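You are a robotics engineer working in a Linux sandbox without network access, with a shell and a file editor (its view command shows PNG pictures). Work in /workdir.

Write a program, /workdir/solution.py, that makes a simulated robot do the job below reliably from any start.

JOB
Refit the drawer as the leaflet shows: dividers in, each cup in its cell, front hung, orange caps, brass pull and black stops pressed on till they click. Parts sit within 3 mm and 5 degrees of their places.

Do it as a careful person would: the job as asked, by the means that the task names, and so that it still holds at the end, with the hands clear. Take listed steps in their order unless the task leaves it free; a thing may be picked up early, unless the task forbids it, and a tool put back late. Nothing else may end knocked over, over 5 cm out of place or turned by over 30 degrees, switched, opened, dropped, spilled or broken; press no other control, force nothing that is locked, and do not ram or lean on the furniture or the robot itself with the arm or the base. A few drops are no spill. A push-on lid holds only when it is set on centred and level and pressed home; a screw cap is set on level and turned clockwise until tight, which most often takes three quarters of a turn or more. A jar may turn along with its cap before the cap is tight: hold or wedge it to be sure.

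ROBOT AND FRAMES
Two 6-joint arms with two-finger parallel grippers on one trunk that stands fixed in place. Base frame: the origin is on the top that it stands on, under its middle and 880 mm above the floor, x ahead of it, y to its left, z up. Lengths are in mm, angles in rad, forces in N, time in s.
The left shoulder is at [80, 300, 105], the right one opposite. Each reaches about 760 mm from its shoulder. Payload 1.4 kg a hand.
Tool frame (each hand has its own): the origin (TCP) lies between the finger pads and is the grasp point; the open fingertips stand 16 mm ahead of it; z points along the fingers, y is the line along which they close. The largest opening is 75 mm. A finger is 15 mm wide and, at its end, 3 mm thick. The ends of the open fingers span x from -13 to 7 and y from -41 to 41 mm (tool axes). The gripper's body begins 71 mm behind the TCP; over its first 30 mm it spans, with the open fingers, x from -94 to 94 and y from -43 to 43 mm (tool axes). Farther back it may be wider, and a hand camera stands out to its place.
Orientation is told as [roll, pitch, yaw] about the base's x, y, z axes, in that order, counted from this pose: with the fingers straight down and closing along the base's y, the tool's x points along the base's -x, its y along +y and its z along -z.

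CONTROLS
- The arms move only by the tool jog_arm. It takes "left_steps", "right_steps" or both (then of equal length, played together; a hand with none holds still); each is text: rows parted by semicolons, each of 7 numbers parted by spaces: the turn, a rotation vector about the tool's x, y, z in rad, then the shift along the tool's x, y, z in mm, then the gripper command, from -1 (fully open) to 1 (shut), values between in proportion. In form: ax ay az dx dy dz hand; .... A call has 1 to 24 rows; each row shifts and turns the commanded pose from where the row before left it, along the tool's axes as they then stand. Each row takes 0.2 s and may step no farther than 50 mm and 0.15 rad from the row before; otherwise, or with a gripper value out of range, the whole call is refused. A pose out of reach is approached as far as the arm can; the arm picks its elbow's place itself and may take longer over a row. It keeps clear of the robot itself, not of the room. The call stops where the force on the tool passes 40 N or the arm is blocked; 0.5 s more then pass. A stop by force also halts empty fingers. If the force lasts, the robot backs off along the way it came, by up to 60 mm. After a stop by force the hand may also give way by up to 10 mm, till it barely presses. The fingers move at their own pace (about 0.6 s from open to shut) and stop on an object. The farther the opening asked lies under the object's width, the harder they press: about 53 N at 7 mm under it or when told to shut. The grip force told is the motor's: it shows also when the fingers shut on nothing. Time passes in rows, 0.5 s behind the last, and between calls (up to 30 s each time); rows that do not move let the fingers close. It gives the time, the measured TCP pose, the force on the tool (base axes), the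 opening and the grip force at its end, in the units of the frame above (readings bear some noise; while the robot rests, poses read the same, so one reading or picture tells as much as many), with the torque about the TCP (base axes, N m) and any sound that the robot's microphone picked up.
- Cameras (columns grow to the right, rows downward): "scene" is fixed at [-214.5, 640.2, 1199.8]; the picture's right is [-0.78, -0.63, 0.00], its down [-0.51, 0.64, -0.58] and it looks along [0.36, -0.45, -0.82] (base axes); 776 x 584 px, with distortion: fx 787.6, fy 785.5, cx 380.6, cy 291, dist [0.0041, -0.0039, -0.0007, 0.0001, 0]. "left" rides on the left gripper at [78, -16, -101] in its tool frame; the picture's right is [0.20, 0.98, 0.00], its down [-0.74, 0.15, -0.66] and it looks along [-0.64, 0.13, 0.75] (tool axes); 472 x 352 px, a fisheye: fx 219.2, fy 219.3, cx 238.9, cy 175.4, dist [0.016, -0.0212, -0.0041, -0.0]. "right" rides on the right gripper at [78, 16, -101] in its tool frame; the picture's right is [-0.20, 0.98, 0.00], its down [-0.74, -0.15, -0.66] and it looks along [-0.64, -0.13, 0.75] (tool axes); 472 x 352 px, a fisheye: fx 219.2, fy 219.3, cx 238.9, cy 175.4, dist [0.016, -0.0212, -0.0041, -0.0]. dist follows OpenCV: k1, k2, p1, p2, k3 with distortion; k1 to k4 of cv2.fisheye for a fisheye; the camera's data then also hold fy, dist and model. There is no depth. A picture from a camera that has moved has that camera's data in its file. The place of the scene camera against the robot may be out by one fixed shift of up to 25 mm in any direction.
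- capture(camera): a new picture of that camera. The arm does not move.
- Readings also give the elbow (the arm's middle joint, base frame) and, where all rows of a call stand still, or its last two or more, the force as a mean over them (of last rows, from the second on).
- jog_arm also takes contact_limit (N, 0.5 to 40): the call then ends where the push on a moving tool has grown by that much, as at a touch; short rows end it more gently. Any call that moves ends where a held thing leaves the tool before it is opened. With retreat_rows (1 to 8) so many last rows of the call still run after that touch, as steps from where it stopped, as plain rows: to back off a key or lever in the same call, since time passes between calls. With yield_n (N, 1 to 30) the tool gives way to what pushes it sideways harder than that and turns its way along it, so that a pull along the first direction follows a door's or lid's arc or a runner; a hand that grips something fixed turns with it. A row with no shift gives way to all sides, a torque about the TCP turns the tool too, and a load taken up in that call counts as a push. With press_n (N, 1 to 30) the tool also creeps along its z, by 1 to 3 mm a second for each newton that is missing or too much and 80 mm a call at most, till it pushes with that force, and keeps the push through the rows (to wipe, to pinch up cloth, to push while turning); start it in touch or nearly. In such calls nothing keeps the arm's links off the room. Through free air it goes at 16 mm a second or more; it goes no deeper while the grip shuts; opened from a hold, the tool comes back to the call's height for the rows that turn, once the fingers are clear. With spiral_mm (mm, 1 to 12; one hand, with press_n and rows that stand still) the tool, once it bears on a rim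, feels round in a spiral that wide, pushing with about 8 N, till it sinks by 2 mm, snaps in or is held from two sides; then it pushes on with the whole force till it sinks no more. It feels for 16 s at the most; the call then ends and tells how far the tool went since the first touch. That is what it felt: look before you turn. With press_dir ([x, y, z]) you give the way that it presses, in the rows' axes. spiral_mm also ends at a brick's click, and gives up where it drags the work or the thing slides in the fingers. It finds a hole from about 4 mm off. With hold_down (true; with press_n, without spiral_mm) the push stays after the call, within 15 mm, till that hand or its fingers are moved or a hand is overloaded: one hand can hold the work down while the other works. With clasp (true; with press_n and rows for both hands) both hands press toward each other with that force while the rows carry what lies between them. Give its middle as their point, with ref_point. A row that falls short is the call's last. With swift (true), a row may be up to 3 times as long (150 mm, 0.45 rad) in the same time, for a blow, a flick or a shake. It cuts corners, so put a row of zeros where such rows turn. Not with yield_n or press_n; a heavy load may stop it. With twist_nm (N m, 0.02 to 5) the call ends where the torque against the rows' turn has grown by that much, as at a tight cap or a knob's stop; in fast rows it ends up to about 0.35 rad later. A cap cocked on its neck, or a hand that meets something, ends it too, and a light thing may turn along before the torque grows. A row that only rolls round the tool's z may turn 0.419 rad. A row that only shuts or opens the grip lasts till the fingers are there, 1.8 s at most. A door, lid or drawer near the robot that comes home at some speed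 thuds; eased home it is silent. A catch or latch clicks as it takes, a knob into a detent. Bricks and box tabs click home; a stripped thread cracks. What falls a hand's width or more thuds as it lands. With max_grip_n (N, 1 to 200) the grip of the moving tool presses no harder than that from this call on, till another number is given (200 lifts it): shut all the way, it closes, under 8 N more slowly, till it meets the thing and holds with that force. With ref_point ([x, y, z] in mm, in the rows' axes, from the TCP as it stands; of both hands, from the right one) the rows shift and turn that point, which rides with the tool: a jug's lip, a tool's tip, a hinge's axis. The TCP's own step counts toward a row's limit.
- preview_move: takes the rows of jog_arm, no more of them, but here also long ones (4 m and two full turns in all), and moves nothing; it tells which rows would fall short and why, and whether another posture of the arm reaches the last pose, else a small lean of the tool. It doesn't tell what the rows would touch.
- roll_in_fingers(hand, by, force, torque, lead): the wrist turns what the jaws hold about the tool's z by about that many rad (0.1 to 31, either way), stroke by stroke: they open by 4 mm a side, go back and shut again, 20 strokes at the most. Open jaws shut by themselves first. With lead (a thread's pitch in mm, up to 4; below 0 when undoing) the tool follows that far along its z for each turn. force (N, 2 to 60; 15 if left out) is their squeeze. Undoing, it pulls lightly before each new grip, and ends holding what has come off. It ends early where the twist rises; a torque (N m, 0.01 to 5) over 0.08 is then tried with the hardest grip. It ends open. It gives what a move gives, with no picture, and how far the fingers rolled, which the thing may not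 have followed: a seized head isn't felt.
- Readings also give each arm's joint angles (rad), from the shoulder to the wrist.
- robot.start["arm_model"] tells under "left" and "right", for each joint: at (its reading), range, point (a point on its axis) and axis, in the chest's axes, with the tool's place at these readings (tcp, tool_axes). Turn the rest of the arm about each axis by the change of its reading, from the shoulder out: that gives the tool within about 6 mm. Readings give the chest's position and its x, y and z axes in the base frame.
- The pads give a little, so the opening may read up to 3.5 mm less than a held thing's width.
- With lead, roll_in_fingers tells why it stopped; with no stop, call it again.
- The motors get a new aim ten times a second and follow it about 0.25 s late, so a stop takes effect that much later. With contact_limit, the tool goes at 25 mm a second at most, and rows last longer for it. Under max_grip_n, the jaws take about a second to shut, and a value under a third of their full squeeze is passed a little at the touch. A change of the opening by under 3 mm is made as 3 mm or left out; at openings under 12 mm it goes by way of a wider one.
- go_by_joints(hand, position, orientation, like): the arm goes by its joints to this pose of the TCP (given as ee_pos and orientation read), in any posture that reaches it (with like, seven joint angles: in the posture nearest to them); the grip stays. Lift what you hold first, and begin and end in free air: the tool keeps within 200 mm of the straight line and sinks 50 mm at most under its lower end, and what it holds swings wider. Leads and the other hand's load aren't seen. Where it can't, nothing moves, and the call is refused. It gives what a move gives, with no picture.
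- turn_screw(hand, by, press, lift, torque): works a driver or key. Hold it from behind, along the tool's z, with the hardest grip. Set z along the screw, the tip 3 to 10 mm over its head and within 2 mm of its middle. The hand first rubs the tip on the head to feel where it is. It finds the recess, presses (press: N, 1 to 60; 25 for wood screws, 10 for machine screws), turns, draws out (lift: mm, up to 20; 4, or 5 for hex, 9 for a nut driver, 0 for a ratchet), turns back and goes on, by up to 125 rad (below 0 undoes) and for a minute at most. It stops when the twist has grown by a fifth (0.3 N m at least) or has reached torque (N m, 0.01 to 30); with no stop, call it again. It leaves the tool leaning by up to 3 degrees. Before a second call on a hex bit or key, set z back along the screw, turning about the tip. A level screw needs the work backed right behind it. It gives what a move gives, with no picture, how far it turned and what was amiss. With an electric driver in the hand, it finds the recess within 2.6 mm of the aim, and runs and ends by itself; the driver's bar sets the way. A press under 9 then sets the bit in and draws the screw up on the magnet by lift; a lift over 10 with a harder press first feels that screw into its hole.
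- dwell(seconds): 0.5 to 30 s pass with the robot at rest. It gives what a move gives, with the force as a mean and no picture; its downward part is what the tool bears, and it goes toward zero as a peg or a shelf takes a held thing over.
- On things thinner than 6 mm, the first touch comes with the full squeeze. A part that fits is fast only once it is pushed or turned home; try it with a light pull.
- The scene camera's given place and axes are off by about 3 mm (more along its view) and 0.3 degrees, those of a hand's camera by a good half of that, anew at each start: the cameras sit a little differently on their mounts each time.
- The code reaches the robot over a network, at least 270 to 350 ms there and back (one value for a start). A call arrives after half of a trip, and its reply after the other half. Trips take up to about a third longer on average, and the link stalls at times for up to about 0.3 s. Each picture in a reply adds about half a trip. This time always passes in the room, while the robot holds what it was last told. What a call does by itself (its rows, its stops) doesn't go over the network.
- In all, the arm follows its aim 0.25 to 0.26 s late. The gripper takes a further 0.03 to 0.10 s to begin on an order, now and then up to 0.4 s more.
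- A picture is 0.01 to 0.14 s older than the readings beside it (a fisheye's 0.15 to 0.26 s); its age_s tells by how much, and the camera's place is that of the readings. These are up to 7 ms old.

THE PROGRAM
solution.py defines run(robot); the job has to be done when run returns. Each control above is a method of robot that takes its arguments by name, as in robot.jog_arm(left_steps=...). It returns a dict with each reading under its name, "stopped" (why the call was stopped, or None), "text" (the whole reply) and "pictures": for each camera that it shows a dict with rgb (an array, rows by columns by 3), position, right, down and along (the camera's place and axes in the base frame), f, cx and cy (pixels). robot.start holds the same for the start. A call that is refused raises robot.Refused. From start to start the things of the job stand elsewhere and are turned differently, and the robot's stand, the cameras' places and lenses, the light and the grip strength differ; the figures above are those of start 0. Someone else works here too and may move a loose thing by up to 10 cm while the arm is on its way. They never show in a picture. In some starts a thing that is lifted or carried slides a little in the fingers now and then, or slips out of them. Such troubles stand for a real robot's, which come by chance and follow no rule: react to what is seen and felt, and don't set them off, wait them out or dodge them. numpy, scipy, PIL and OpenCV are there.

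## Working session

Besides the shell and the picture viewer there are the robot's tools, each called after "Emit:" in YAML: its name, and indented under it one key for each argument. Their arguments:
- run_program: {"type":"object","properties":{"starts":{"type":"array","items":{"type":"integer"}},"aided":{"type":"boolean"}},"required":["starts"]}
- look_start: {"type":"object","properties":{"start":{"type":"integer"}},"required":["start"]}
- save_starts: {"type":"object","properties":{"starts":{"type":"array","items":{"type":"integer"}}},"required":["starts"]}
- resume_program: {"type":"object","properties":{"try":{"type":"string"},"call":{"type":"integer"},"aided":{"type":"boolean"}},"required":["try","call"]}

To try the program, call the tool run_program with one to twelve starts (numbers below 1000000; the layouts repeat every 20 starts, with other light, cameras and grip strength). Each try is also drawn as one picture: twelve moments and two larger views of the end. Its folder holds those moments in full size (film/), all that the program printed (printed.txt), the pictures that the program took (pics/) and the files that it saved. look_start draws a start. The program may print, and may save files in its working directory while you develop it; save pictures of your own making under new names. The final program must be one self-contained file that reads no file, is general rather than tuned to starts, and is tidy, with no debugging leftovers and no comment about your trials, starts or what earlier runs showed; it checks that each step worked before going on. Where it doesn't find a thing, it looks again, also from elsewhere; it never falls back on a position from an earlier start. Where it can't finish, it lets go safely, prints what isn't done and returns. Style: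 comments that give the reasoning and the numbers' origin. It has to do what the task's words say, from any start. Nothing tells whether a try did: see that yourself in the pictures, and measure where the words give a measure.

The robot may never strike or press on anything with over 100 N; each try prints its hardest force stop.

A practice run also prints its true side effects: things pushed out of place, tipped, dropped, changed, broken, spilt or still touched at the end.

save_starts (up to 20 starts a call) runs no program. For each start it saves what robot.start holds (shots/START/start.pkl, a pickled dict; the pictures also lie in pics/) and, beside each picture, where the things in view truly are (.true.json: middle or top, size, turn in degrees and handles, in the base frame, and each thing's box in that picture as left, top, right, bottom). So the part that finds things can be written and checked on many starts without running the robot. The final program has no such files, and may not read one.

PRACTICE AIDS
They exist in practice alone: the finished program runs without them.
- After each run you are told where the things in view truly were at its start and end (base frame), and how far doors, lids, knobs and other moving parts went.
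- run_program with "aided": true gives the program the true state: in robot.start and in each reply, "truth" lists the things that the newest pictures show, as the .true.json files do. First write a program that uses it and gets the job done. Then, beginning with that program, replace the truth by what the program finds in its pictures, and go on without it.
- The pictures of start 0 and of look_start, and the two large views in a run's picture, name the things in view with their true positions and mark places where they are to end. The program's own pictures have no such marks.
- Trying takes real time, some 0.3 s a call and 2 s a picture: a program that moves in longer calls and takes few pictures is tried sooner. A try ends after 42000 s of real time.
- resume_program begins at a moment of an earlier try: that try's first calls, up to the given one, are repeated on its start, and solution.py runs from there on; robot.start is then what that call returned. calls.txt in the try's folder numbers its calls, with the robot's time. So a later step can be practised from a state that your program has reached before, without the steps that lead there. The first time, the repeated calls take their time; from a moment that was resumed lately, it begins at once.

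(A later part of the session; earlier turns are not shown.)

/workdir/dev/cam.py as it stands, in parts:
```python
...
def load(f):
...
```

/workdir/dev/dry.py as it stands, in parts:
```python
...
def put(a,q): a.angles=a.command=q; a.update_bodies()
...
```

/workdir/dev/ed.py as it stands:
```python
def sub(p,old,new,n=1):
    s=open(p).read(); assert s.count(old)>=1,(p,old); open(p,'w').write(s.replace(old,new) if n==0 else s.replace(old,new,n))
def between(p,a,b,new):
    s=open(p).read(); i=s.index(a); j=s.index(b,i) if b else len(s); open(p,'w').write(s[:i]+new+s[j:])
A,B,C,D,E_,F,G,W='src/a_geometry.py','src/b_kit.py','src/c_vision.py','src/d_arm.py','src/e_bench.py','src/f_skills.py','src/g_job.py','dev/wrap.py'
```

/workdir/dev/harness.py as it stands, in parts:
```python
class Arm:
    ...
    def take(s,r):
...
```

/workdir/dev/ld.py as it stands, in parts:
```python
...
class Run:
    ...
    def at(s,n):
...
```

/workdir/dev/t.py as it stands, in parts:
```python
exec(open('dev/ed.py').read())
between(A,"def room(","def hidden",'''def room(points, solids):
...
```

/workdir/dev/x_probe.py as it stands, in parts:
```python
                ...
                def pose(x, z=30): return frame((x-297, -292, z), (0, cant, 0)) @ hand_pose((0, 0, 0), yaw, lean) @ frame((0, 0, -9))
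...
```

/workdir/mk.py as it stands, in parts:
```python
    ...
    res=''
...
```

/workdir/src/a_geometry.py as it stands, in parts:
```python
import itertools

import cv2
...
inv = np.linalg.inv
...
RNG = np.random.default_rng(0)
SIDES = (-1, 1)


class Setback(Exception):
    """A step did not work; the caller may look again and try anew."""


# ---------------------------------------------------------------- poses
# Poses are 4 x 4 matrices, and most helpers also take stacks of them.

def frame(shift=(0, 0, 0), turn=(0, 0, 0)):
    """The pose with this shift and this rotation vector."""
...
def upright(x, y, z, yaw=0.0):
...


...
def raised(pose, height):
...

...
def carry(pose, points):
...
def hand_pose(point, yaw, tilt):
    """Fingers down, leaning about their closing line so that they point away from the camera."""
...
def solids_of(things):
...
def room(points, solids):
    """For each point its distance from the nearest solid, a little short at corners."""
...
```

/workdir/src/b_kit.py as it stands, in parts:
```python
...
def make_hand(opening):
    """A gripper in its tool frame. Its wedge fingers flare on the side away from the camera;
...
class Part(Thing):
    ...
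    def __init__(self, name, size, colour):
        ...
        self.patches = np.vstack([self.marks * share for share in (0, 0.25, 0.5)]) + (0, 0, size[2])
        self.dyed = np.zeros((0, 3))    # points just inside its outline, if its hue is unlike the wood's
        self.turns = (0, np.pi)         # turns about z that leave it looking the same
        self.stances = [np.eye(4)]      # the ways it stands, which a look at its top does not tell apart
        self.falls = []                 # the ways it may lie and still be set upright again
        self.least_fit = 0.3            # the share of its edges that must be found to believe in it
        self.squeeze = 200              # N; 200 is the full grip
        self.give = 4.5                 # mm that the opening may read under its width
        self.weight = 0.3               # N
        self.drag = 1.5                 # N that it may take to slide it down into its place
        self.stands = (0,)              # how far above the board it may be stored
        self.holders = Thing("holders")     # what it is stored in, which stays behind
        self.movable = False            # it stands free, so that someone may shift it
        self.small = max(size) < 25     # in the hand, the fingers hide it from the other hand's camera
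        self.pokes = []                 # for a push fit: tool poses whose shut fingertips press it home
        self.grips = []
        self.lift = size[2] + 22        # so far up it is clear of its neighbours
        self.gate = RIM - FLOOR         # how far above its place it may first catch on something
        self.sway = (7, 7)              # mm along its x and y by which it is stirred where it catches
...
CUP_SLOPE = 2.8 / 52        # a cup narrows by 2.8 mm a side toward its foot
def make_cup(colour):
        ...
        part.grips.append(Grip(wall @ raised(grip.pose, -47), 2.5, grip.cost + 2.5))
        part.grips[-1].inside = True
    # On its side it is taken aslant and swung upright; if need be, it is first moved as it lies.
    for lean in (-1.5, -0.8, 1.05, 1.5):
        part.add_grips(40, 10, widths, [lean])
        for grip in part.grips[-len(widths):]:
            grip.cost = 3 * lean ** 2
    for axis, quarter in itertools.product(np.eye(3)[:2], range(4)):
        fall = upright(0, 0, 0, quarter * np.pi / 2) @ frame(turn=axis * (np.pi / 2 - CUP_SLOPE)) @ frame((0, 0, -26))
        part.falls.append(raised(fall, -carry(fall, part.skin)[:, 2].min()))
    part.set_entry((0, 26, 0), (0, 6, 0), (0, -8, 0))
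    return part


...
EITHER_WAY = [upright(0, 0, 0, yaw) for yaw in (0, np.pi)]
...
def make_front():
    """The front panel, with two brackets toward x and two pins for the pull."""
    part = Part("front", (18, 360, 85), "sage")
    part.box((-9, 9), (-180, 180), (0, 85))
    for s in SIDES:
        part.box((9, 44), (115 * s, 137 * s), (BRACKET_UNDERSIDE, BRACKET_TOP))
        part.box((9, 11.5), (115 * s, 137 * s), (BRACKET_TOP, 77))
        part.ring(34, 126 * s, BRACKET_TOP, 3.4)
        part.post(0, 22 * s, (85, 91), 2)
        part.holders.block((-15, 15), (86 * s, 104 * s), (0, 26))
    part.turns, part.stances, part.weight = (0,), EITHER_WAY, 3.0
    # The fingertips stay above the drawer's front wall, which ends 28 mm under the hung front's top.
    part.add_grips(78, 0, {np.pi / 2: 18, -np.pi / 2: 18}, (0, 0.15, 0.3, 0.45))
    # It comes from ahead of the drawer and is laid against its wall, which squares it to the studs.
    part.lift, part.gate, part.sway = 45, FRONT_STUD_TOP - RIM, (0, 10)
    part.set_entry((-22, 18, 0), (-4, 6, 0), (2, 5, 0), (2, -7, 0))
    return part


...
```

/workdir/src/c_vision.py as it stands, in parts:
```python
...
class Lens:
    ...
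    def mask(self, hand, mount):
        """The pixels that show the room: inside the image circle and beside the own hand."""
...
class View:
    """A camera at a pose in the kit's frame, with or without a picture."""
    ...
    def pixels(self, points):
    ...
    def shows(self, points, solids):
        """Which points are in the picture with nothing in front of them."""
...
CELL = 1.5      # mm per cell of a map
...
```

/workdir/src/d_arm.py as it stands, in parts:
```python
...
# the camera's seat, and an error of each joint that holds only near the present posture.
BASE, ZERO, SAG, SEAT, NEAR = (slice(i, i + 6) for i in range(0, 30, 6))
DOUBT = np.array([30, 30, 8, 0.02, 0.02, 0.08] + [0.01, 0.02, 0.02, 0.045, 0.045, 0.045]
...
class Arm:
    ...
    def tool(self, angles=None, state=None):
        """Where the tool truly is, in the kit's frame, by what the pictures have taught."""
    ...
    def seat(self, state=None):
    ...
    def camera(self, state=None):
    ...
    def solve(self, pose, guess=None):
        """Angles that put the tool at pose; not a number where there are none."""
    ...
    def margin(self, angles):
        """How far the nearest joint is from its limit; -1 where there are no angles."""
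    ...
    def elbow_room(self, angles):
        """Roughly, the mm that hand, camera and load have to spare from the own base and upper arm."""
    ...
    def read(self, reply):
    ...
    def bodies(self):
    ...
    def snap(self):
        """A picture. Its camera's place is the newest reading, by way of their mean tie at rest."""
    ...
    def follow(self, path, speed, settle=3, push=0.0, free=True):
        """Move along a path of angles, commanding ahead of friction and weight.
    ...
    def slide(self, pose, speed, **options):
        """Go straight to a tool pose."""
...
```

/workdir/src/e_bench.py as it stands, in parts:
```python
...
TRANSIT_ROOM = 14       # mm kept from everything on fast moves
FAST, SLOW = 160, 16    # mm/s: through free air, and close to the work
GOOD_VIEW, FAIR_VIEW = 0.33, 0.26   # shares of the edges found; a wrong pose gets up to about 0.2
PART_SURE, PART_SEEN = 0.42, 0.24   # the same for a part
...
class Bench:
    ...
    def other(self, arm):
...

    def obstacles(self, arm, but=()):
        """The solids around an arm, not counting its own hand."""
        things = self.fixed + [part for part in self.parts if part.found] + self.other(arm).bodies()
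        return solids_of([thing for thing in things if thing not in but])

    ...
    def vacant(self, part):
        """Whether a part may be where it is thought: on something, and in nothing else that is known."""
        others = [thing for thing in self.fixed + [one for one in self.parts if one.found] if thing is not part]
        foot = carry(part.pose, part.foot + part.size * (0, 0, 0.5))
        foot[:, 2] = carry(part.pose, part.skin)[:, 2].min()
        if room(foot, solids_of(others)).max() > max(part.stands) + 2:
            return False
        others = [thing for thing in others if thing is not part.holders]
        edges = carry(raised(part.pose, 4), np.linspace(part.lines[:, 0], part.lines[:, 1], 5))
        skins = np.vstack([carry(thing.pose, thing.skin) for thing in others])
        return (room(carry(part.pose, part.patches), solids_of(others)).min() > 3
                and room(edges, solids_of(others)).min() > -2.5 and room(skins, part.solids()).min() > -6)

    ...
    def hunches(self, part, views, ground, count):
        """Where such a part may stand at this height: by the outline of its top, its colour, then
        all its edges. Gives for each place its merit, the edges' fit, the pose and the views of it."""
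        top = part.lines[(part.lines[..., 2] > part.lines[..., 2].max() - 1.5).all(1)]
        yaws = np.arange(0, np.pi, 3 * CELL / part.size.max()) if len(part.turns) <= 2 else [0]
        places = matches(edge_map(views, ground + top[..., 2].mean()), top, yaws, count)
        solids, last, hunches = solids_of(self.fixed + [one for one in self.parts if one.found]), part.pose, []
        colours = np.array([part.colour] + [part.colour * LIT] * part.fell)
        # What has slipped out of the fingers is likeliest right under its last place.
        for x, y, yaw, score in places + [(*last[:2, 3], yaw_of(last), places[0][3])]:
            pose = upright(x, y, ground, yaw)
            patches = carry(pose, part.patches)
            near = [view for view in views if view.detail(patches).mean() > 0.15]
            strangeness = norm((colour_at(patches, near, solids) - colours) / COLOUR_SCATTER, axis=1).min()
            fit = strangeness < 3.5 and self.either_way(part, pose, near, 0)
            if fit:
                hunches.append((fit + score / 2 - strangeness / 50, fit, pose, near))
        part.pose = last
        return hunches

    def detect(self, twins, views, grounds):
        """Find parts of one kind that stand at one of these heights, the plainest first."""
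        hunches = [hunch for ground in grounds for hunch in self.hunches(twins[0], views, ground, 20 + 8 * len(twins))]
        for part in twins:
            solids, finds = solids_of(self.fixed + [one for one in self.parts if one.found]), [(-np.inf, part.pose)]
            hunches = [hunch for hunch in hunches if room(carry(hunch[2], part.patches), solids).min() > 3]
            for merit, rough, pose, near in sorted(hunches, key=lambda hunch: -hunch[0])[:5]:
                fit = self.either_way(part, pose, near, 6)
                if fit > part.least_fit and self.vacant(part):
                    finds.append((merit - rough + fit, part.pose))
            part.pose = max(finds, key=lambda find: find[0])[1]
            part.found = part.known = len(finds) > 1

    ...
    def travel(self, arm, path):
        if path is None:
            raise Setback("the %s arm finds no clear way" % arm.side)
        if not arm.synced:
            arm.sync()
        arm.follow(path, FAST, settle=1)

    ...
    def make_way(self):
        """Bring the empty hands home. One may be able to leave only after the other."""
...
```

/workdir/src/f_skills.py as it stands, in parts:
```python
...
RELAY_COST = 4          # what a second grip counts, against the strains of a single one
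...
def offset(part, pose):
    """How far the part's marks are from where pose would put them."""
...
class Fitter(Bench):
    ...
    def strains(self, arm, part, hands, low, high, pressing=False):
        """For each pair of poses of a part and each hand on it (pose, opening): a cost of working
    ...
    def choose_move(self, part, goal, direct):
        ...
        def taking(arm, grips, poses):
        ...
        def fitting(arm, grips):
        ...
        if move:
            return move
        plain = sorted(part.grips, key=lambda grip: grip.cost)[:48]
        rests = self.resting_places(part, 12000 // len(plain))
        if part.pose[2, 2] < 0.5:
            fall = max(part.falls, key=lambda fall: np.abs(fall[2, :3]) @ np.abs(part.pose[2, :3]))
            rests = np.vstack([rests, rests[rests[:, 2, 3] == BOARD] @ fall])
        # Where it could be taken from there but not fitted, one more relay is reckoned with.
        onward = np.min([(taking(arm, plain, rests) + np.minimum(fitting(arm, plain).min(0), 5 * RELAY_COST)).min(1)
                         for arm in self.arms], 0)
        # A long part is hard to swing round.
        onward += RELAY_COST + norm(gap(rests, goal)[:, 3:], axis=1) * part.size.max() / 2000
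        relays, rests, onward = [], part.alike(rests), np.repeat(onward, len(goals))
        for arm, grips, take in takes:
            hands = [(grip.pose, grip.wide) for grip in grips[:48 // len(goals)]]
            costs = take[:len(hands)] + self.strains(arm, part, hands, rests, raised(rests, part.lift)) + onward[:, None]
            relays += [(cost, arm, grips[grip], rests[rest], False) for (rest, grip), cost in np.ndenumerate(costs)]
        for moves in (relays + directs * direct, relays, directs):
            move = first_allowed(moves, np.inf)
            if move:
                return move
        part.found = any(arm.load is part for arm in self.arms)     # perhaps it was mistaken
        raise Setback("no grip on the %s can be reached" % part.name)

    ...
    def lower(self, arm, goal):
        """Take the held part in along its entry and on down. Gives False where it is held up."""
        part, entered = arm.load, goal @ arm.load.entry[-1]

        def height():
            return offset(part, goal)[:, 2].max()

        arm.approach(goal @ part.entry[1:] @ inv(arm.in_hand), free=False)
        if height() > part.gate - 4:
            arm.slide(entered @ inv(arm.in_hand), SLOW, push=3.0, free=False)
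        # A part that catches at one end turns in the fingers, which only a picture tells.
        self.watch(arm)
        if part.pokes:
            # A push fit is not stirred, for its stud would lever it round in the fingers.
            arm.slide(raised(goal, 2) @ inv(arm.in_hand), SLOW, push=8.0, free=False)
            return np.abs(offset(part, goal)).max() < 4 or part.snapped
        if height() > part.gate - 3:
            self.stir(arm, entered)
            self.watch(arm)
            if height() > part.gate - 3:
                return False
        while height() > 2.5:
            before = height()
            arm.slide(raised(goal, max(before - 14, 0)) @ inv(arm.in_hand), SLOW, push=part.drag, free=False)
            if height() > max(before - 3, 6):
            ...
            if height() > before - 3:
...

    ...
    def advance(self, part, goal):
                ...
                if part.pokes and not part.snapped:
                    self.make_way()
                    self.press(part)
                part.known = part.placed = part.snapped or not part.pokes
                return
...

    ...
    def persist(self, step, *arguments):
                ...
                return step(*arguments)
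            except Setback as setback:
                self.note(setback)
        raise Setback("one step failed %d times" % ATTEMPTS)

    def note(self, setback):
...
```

```bash
cd /workdir && python3 - <<'E'
exec(open('dev/ed.py').read())
sub(F,'''            # A push fit is not stirred, for its stud would lever it round in the fingers.
            arm.slide(raised(goal, 2) @ inv(arm.in_hand), SLOW, push=8.0, free=False)
            return np.abs(offset(part, goal)).max() < 4 or part.snapped
''','''            # A push fit is not stirred, for its stud would lever it round in the fingers.
            too_low = part.gate - height()
            arm.slide(raised(goal, 2) @ inv(arm.in_hand), SLOW, push=8.0, free=False)
            on = np.abs(offset(part, goal)).max() < 4 or part.snapped
            if part.small and not on and abs(too_low) < 3.5 and height() > part.gate - 5:
                # It stands on the stud's top, whose height tells how far from the camera it is.
                ray = part.pose[:3, 3] - arm.camera()[:3, 3]
                self.put(part, frame(ray * too_low / ray[2]) @ part.pose)
            return on
''')
sub(B,'''        self.weight = 0.3               # N
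''','''        self.weight = 0.3               # N
        self.speed = FAST               # at which it is carried
''')
sub(B,'''    part.turns, part.stances, part.weight = (0,), EITHER_WAY, 3.0
''','''    part.turns, part.stances, part.weight = (0,), EITHER_WAY, 3.0
    part.speed = FAST / 2       # a slab of 18 x 85 mm topples if it lands at 160 mm/s
''')
sub(E_,'''FAST, SLOW = 160, 16    # mm/s: through free air, and close to the work
''','')
sub(A,'''SIDES = (-1, 1)
''','''SIDES = (-1, 1)
FAST, SLOW = 160, 16    # mm/s: through free air, and close to the work
''')
sub(E_,'arm.follow(path, FAST, settle=1)','arm.follow(path, arm.load.speed if arm.load else FAST, settle=1)')
sub(D,'BASE, ZERO, SAG, SEAT, NEAR = (slice(i, i + 6) for i in range(0, 30, 6))','ZERO, SAG, SEAT, NEAR = (slice(i, i + 6) for i in range(6, 30, 6))')
sub(A,'''import itertools
''','''"""Refit the organiser drawer: dividers, cups, front, caps, pull and stops, in the leaflet's order.

The arms' readings are out by some millimetres and degrees, but the fits leave less than one.
So the hand cameras lay an edge model of the kit on each picture. That tells where the camera
is against the drawer, which corrects a model of the arm, and how each part stands or lies in
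the hand. A part is looked at again before it is taken, aligned above its place, lowered with
a light push and checked afterward; a push fit counts only once it was heard to snap.
Lengths are in mm, angles in rad and forces in N.
"""
import itertools
''')
sub(A,'''    """A step did not work; the caller may look again and try anew."""
''','''    """A step did not work; the caller may look again and try anew."""


TROUBLES = (Setback, ValueError)    # numpy raises the second where a fit has no solution
''')
sub(F,'''            except Setback as setback:
                self.note(setback)
        raise''','''            except TROUBLES as setback:
                self.note(setback)
        raise''')
sub(G,'''                self.make_way()
                break
            except Setback as setback:''','''                # They end beside the drawer and turned to it, so that their cameras show the work.
                for arm in self.arms:
                    arm.home = arm.solve(hand_pose((-20, 260 * arm.sign, 175), -1.4 * arm.sign, 0.1))
                self.make_way()
                break
            except TROUBLES as setback:''')
sub(B,'''        fall = upright(0, 0, 0, quarter * np.pi / 2) @ frame(turn=axis * (np.pi / 2 - CUP_SLOPE)) @ frame((0, 0, -26))
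''','''        tipped = frame(turn=axis * (np.pi / 2 - CUP_SLOPE)) @ frame((0, 0, -26))
        fall = upright(0, 0, 0, quarter * np.pi / 2) @ tipped
''')
sub(E_,'''        hunches = [hunch for ground in grounds for hunch in self.hunches(twins[0], views, ground, 20 + 8 * len(twins))]
        for part in twins:
            solids, finds = solids_of(self.fixed + [one for one in self.parts if one.found]), [(-np.inf, part.pose)]
''','''        count = 20 + 8 * len(twins)
        hunches = [hunch for ground in grounds for hunch in self.hunches(twins[0], views, ground, count)]
        for part in twins:
            solids, finds = solids_of(self.present()), [(-np.inf, part.pose)]
''')
sub(E_,'''    def obstacles(self, arm, but=()):
        """The solids around an arm, not counting its own hand."""
        things = self.fixed + [part for part in self.parts if part.found] + self.other(arm).bodies()
''','''    def present(self):
        """The things whose places are known."""
        return self.fixed + [part for part in self.parts if part.found]

    def obstacles(self, arm, but=()):
        """The solids around an arm, not counting its own hand."""
        things = self.present() + self.other(arm).bodies()
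''')
sub(E_,'others = [thing for thing in self.fixed + [one for one in self.parts if one.found] if thing is not part]','others = [thing for thing in self.present() if thing is not part]')
sub(E_,'solids, last, hunches = solids_of(self.fixed + [one for one in self.parts if one.found]), part.pose, []','solids, last, hunches = solids_of(self.present()), part.pose, []')
sub(F,'''        onward = np.min([(taking(arm, plain, rests) + np.minimum(fitting(arm, plain).min(0), 5 * RELAY_COST)).min(1)
                         for arm in self.arms], 0)
''','''        onward = np.min([taking(arm, plain, rests) + np.minimum(fitting(arm, plain).min(0), 5 * RELAY_COST)
                         for arm in self.arms], (0, 2))
''')
sub(F,'''            costs = take[:len(hands)] + self.strains(arm, part, hands, rests, raised(rests, part.lift)) + onward[:, None]
            relays += [(cost, arm, grips[grip], rests[rest], False) for (rest, grip), cost in np.ndenumerate(costs)]
''','''            costs = self.strains(arm, part, hands, rests, raised(rests, part.lift)) + take[:len(hands)]
            relays += [(cost + onward[rest], arm, grips[grip], rests[rest], False)
                       for (rest, grip), cost in np.ndenumerate(costs)]
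''')
sub(C,'''both.T



CELL''','''both.T


CELL''')
E
awk 'length>115 {print FILENAME": "FNR": "length}' src/*.py; cat dev/dry.py | head -30; python3 - <<'E'
exec(open('/workdir/dev/ld.py').read())
r=Run('033_start101'); j=r.job; r.at(1100)
for a in j.arms:
    q=a.solve(hand_pose((-20, 260 * a.sign, 175), -1.4 * a.sign, 0.1)); print(a.side,q,a.margin(q),a.elbow_room(q))
    v=View(a.lens,a.tool(q)@a.seat(),a.mask)
    for p in j.parts[11:]:
        c=carry(p.pose,p.size[None]*(0,0,1.))
        print(p.name,c[0],v.shows(c+(0,0,1),solids_of(j.fixed)),v.pixels(c)[0])
E
```

```text
# dry planning run without physics: choose moves and routes
exec(open('/workdir/dev/ld.py').read())
r=Run(sys.argv[1]); job=r.job; r.at(10**6); left=list(job.parts)
for nm,P in truth(r.dir):
    p=next((p for p in left if p.name==nm),None)
    if p: left.remove(p); p.pose=P; p.found=p.known=True; p.placed=False; p.holders.pose=P; job.fixed.append(p.holders)
for a in job.arms: a.home=a.solve(hand_pose((0, 300 * a.sign, 160), 0, 0.1)); a.angles=a.command=a.home; a.update_bodies()
def put(a,q): a.angles=a.command=q; a.update_bodies()
def install(part,goal):
    kind=part.name
    while not part.placed:
        t=time.time(); arm,g,pose,final=job.choose_move(part,goal,True); grip,width=g.pose,g.width; t1=time.time()-t
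        line='%s %s pick %s place %s %s'%(arm.side[0],kind,showp(part.pose@grip@DOWN),showp(pose@grip@DOWN),'' if final else 'RELAY')
        arm.opening=width; put(arm,arm.solve(raised(part.pose,part.lift)@grip)); arm.load=part; arm.in_hand=inv(grip); arm.update_bodies()
        q=arm.solve((pose@part.entry[0] if final else raised(pose,part.lift))@grip); ok=[job.route(arm,q) is not None for _ in range(3)]; put(arm,q)
        print(line,ok,'%.0fs %.0fs'%(t1,time.time()-t),flush=True)
        arm.load=None; put(arm,arm.home); part.pose=pose; part.placed=final
def quick(part,goal):
    part.pose=goal; part.placed=True
job.plan=dict(blue=(68.5, 0), red=(0, 60), yellow=(0, -60), white=(-68.5, 0))
for i,s in enumerate(job.steps()):
    if i>int(sys.argv[2]): install(*s[1:])
    elif i: quick(*s[1:])
left [ 0.28 -0.08  1.69  1.56  1.49 -1.17] -0.02327022723692851 105.92787417289267
brass pull [-127.8    0.   119.6] [ True] [120.4  228.44]
orange cap [ -87.  -126.   104.6] [False] [144.94 252.82]
orange cap [-87.  126.  104.6] [ True] [148.72 181.19]
black stop [ 107.2 -120.    99.8] [False] [230.33 267.54]
black stop [-218.27  105.31   14.  ] [ True] [ 92.29 125.85]
right [ 0.29 -0.11  1.72  1.52  1.49 -1.13] 0.017025413329296635 106.41318119287988
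brass pull [-127.8    0.   119.6] [ True] [358.28 230.2 ]
orange cap [ -87.  -126.   104.6] [ True] [330.49 182.64]
orange cap [-87.  126.  104.6] [False] [333.  254.4]
black stop [ 107.2 -120.    99.8] [False] [190.46 217.43]
black stop [-218.27  105.31   14.  ] [ True] [375.87 199.56]
```

```bash
cd /workdir && python3 - <<'E'
exec(open('/workdir/dev/ld.py').read())
for name in ('033_start101','033_start99','033_start106'):
  r=Run(name); j=r.job; r.at(3000)
  for pose in ((-20,260,160,-1.4,0.1),(0,260,160,-1.4,0.1),(0,280,160,-1.2,0.15),(0,280,160,-1.4,0.1),(0,300,160,-1.4,0.1),(0,300,160,-1.2,0.1)):
    out=[]
    for a in j.arms:
        q=a.solve(hand_pose((pose[0], pose[1] * a.sign, pose[2]), pose[3] * a.sign, pose[4]))
        v=View(a.lens,a.tool(q)@a.seat(),a.lens.mask(make_hand(0),a.mount))
        P=np.array([(-128,0,122),(-87,126*a.sign,106),(107,120*a.sign,101)])
        out+=['%.2f'%a.margin(q),v.shows(P*1.,solids_of(j.fixed)).astype(int)]
    print(name,pose,*out)
E
```

```text
033_start101 (-20, 260, 160, -1.4, 0.1) 0.03 [1 1 0] 0.08 [1 1 0]
033_start101 (0, 260, 160, -1.4, 0.1) 0.04 [1 1 0] 0.08 [1 1 0]
033_start101 (0, 280, 160, -1.2, 0.15) 0.07 [1 1 0] 0.11 [1 1 0]
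033_start101 (0, 280, 160, -1.4, 0.1) 0.03 [1 1 0] 0.07 [1 1 0]
033_start101 (0, 300, 160, -1.4, 0.1) 0.02 [1 1 0] 0.07 [1 1 0]
033_start101 (0, 300, 160, -1.2, 0.1) 0.04 [1 1 0] 0.08 [1 1 0]
033_start99 (-20, 260, 160, -1.4, 0.1) 0.10 [1 1 0] 0.05 [1 1 0]
033_start99 (0, 260, 160, -1.4, 0.1) 0.11 [1 1 0] 0.06 [1 1 0]
033_start99 (0, 280, 160, -1.2, 0.15) 0.13 [1 1 0] 0.09 [1 1 0]
033_start99 (0, 280, 160, -1.4, 0.1) 0.10 [1 1 0] 0.05 [1 1 0]
033_start99 (0, 300, 160, -1.4, 0.1) 0.09 [1 1 0] 0.04 [1 1 0]
033_start99 (0, 300, 160, -1.2, 0.1) 0.11 [1 1 0] 0.06 [1 1 0]
033_start106 (-20, 260, 160, -1.4, 0.1) 0.10 [1 1 0] 0.09 [1 1 0]
033_start106 (0, 260, 160, -1.4, 0.1) 0.11 [1 1 0] 0.09 [1 1 0]
033_start106 (0, 280, 160, -1.2, 0.15) 0.14 [1 1 0] 0.12 [1 1 0]
033_start106 (0, 280, 160, -1.4, 0.1) 0.10 [1 1 0] 0.08 [1 1 0]
033_start106 (0, 300, 160, -1.4, 0.1) 0.09 [1 1 0] 0.08 [1 1 0]
033_start106 (0, 300, 160, -1.2, 0.1) 0.11 [1 1 0] 0.10 [1 1 0]
```

```bash
cd /workdir && python3 - <<'E'
exec(open('/workdir/dev/ld.py').read())
for name in ('033_start101','033_start99'):
  r=Run(name); j=r.job; r.at(3000)
  for pose in ((0,280,160,-0.6,0.2),(0,280,160,-0.8,0.2),(0,280,160,-1.0,0.2),(-40,280,160,-0.8,0.2),(-40,300,160,-0.7,0.2),(20,280,160,-1.6,0.2),(60,280,160,-1.6,0.2)):
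    out=[]
    for a in j.arms:
        q=a.solve(hand_pose((pose[0], pose[1] * a.sign, pose[2]), pose[3] * a.sign, pose[4]))
        P=np.array([(-128,0,122),(-87,126*a.sign,106),(107,120*a.sign,101)])
        out+=['%.2f'%a.margin(q), '%.0f'%room(carry(a.tool(q),a.hand.skin),solids_of(j.fixed)).min()]
        for o in (0,27):
          v=View(a.lens,a.tool(q)@a.seat(),a.lens.mask(make_hand(o),a.mount))
          out+=[v.shows(P*1.,solids_of(j.fixed)).astype(int)]
    print(name,pose,*out)
E
```

```text
033_start101 (0, 280, 160, -0.6, 0.2) 0.17 93 [0 1 1] [0 1 0] 0.21 85 [0 1 1] [0 1 0]
033_start101 (0, 280, 160, -0.8, 0.2) 0.14 91 [1 1 0] [1 1 0] 0.19 85 [1 1 0] [1 1 0]
033_start101 (0, 280, 160, -1.0, 0.2) 0.12 91 [1 1 0] [1 1 1] 0.16 85 [1 1 0] [1 1 1]
033_start101 (-40, 280, 160, -0.8, 0.2) 0.12 91 [1 1 0] [1 1 0] 0.16 85 [1 1 0] [1 1 0]
033_start101 (-40, 300, 160, -0.7, 0.2) 0.12 103 [1 1 0] [1 1 0] 0.16 97 [1 1 0] [1 1 0]
033_start101 (20, 280, 160, -1.6, 0.2) 0.00 90 [1 1 0] [1 1 0] 0.05 87 [1 1 0] [1 1 0]
033_start101 (60, 280, 160, -1.6, 0.2) -0.01 83 [1 1 0] [1 1 0] 0.04 83 [1 1 0] [1 1 0]
033_start99 (0, 280, 160, -0.6, 0.2) 0.23 93 [0 1 1] [0 1 0] 0.19 85 [0 1 1] [0 1 0]
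033_start99 (0, 280, 160, -0.8, 0.2) 0.21 91 [1 1 1] [1 1 0] 0.16 85 [1 1 0] [1 1 0]
033_start99 (0, 280, 160, -1.0, 0.2) 0.18 91 [1 1 0] [1 1 1] 0.14 85 [1 1 0] [1 1 1]
033_start99 (-40, 280, 160, -0.8, 0.2) 0.18 91 [1 1 0] [1 1 0] 0.14 85 [1 1 0] [1 1 0]
033_start99 (-40, 300, 160, -0.7, 0.2) 0.18 103 [1 1 0] [1 1 0] 0.14 97 [1 1 0] [1 1 0]
033_start99 (20, 280, 160, -1.6, 0.2) 0.08 90 [1 1 0] [1 1 0] 0.03 87 [1 1 0] [0 1 0]
033_start99 (60, 280, 160, -1.6, 0.2) 0.07 83 [1 1 0] [1 1 0] 0.01 83 [1 1 0] [1 1 0]
```

```bash
cd /workdir && python3 - <<'E'
exec(open('dev/ed.py').read())
sub(G,'hand_pose((-20, 260 * arm.sign, 175), -1.4 * arm.sign, 0.1)','hand_pose((0, 280 * arm.sign, 160), -1.0 * arm.sign, 0.2)')
E
OMP_NUM_THREADS=1 timeout 500 python3 dev/dry.py 033_start101 10 2>&1 | cut -c1-170; python3 mk.py dev 'range(17)'; cp -r src src_bak9
```

```text
r front pick [ 340.  -410.5   94. ] [ 0.  -8.6  0. ] place [ 310.1 -379.8   94. ] [   0.    -8.6 -104.9] RELAY [True, True, True] 17s 17s
r front pick [ 310.1 -379.8   94. ] [ 0.  -8.6 75.1] place [176.   0. 107.] [ 0.  -8.6 90. ]  [True, True, True] 0s 7s
Traceback (most recent call last):
  File "/workdir/dev/dry.py", line 22, in <module>
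    if i>int(sys.argv[2]): install(*s[1:])
                           ~~~~~~~^^^^^^^^
  File "/workdir/dev/dry.py", line 12, in install
    t=time.time(); arm,g,pose,final=job.choose_move(part,goal,True); grip,width=g.pose,g.width; t1=time.time()-t
                                    ~~~~~~~~~~~~~~~^^^^^^^^^^^^^^^^
  File "<string>", line 1594, in choose_move
  File "<string>", line 1544, in snags
  File "<string>", line 1122, in set_opening
  File "<string>", line 1006, in send
AttributeError: 'Fake' object has no attribute 'jog_arm'
```

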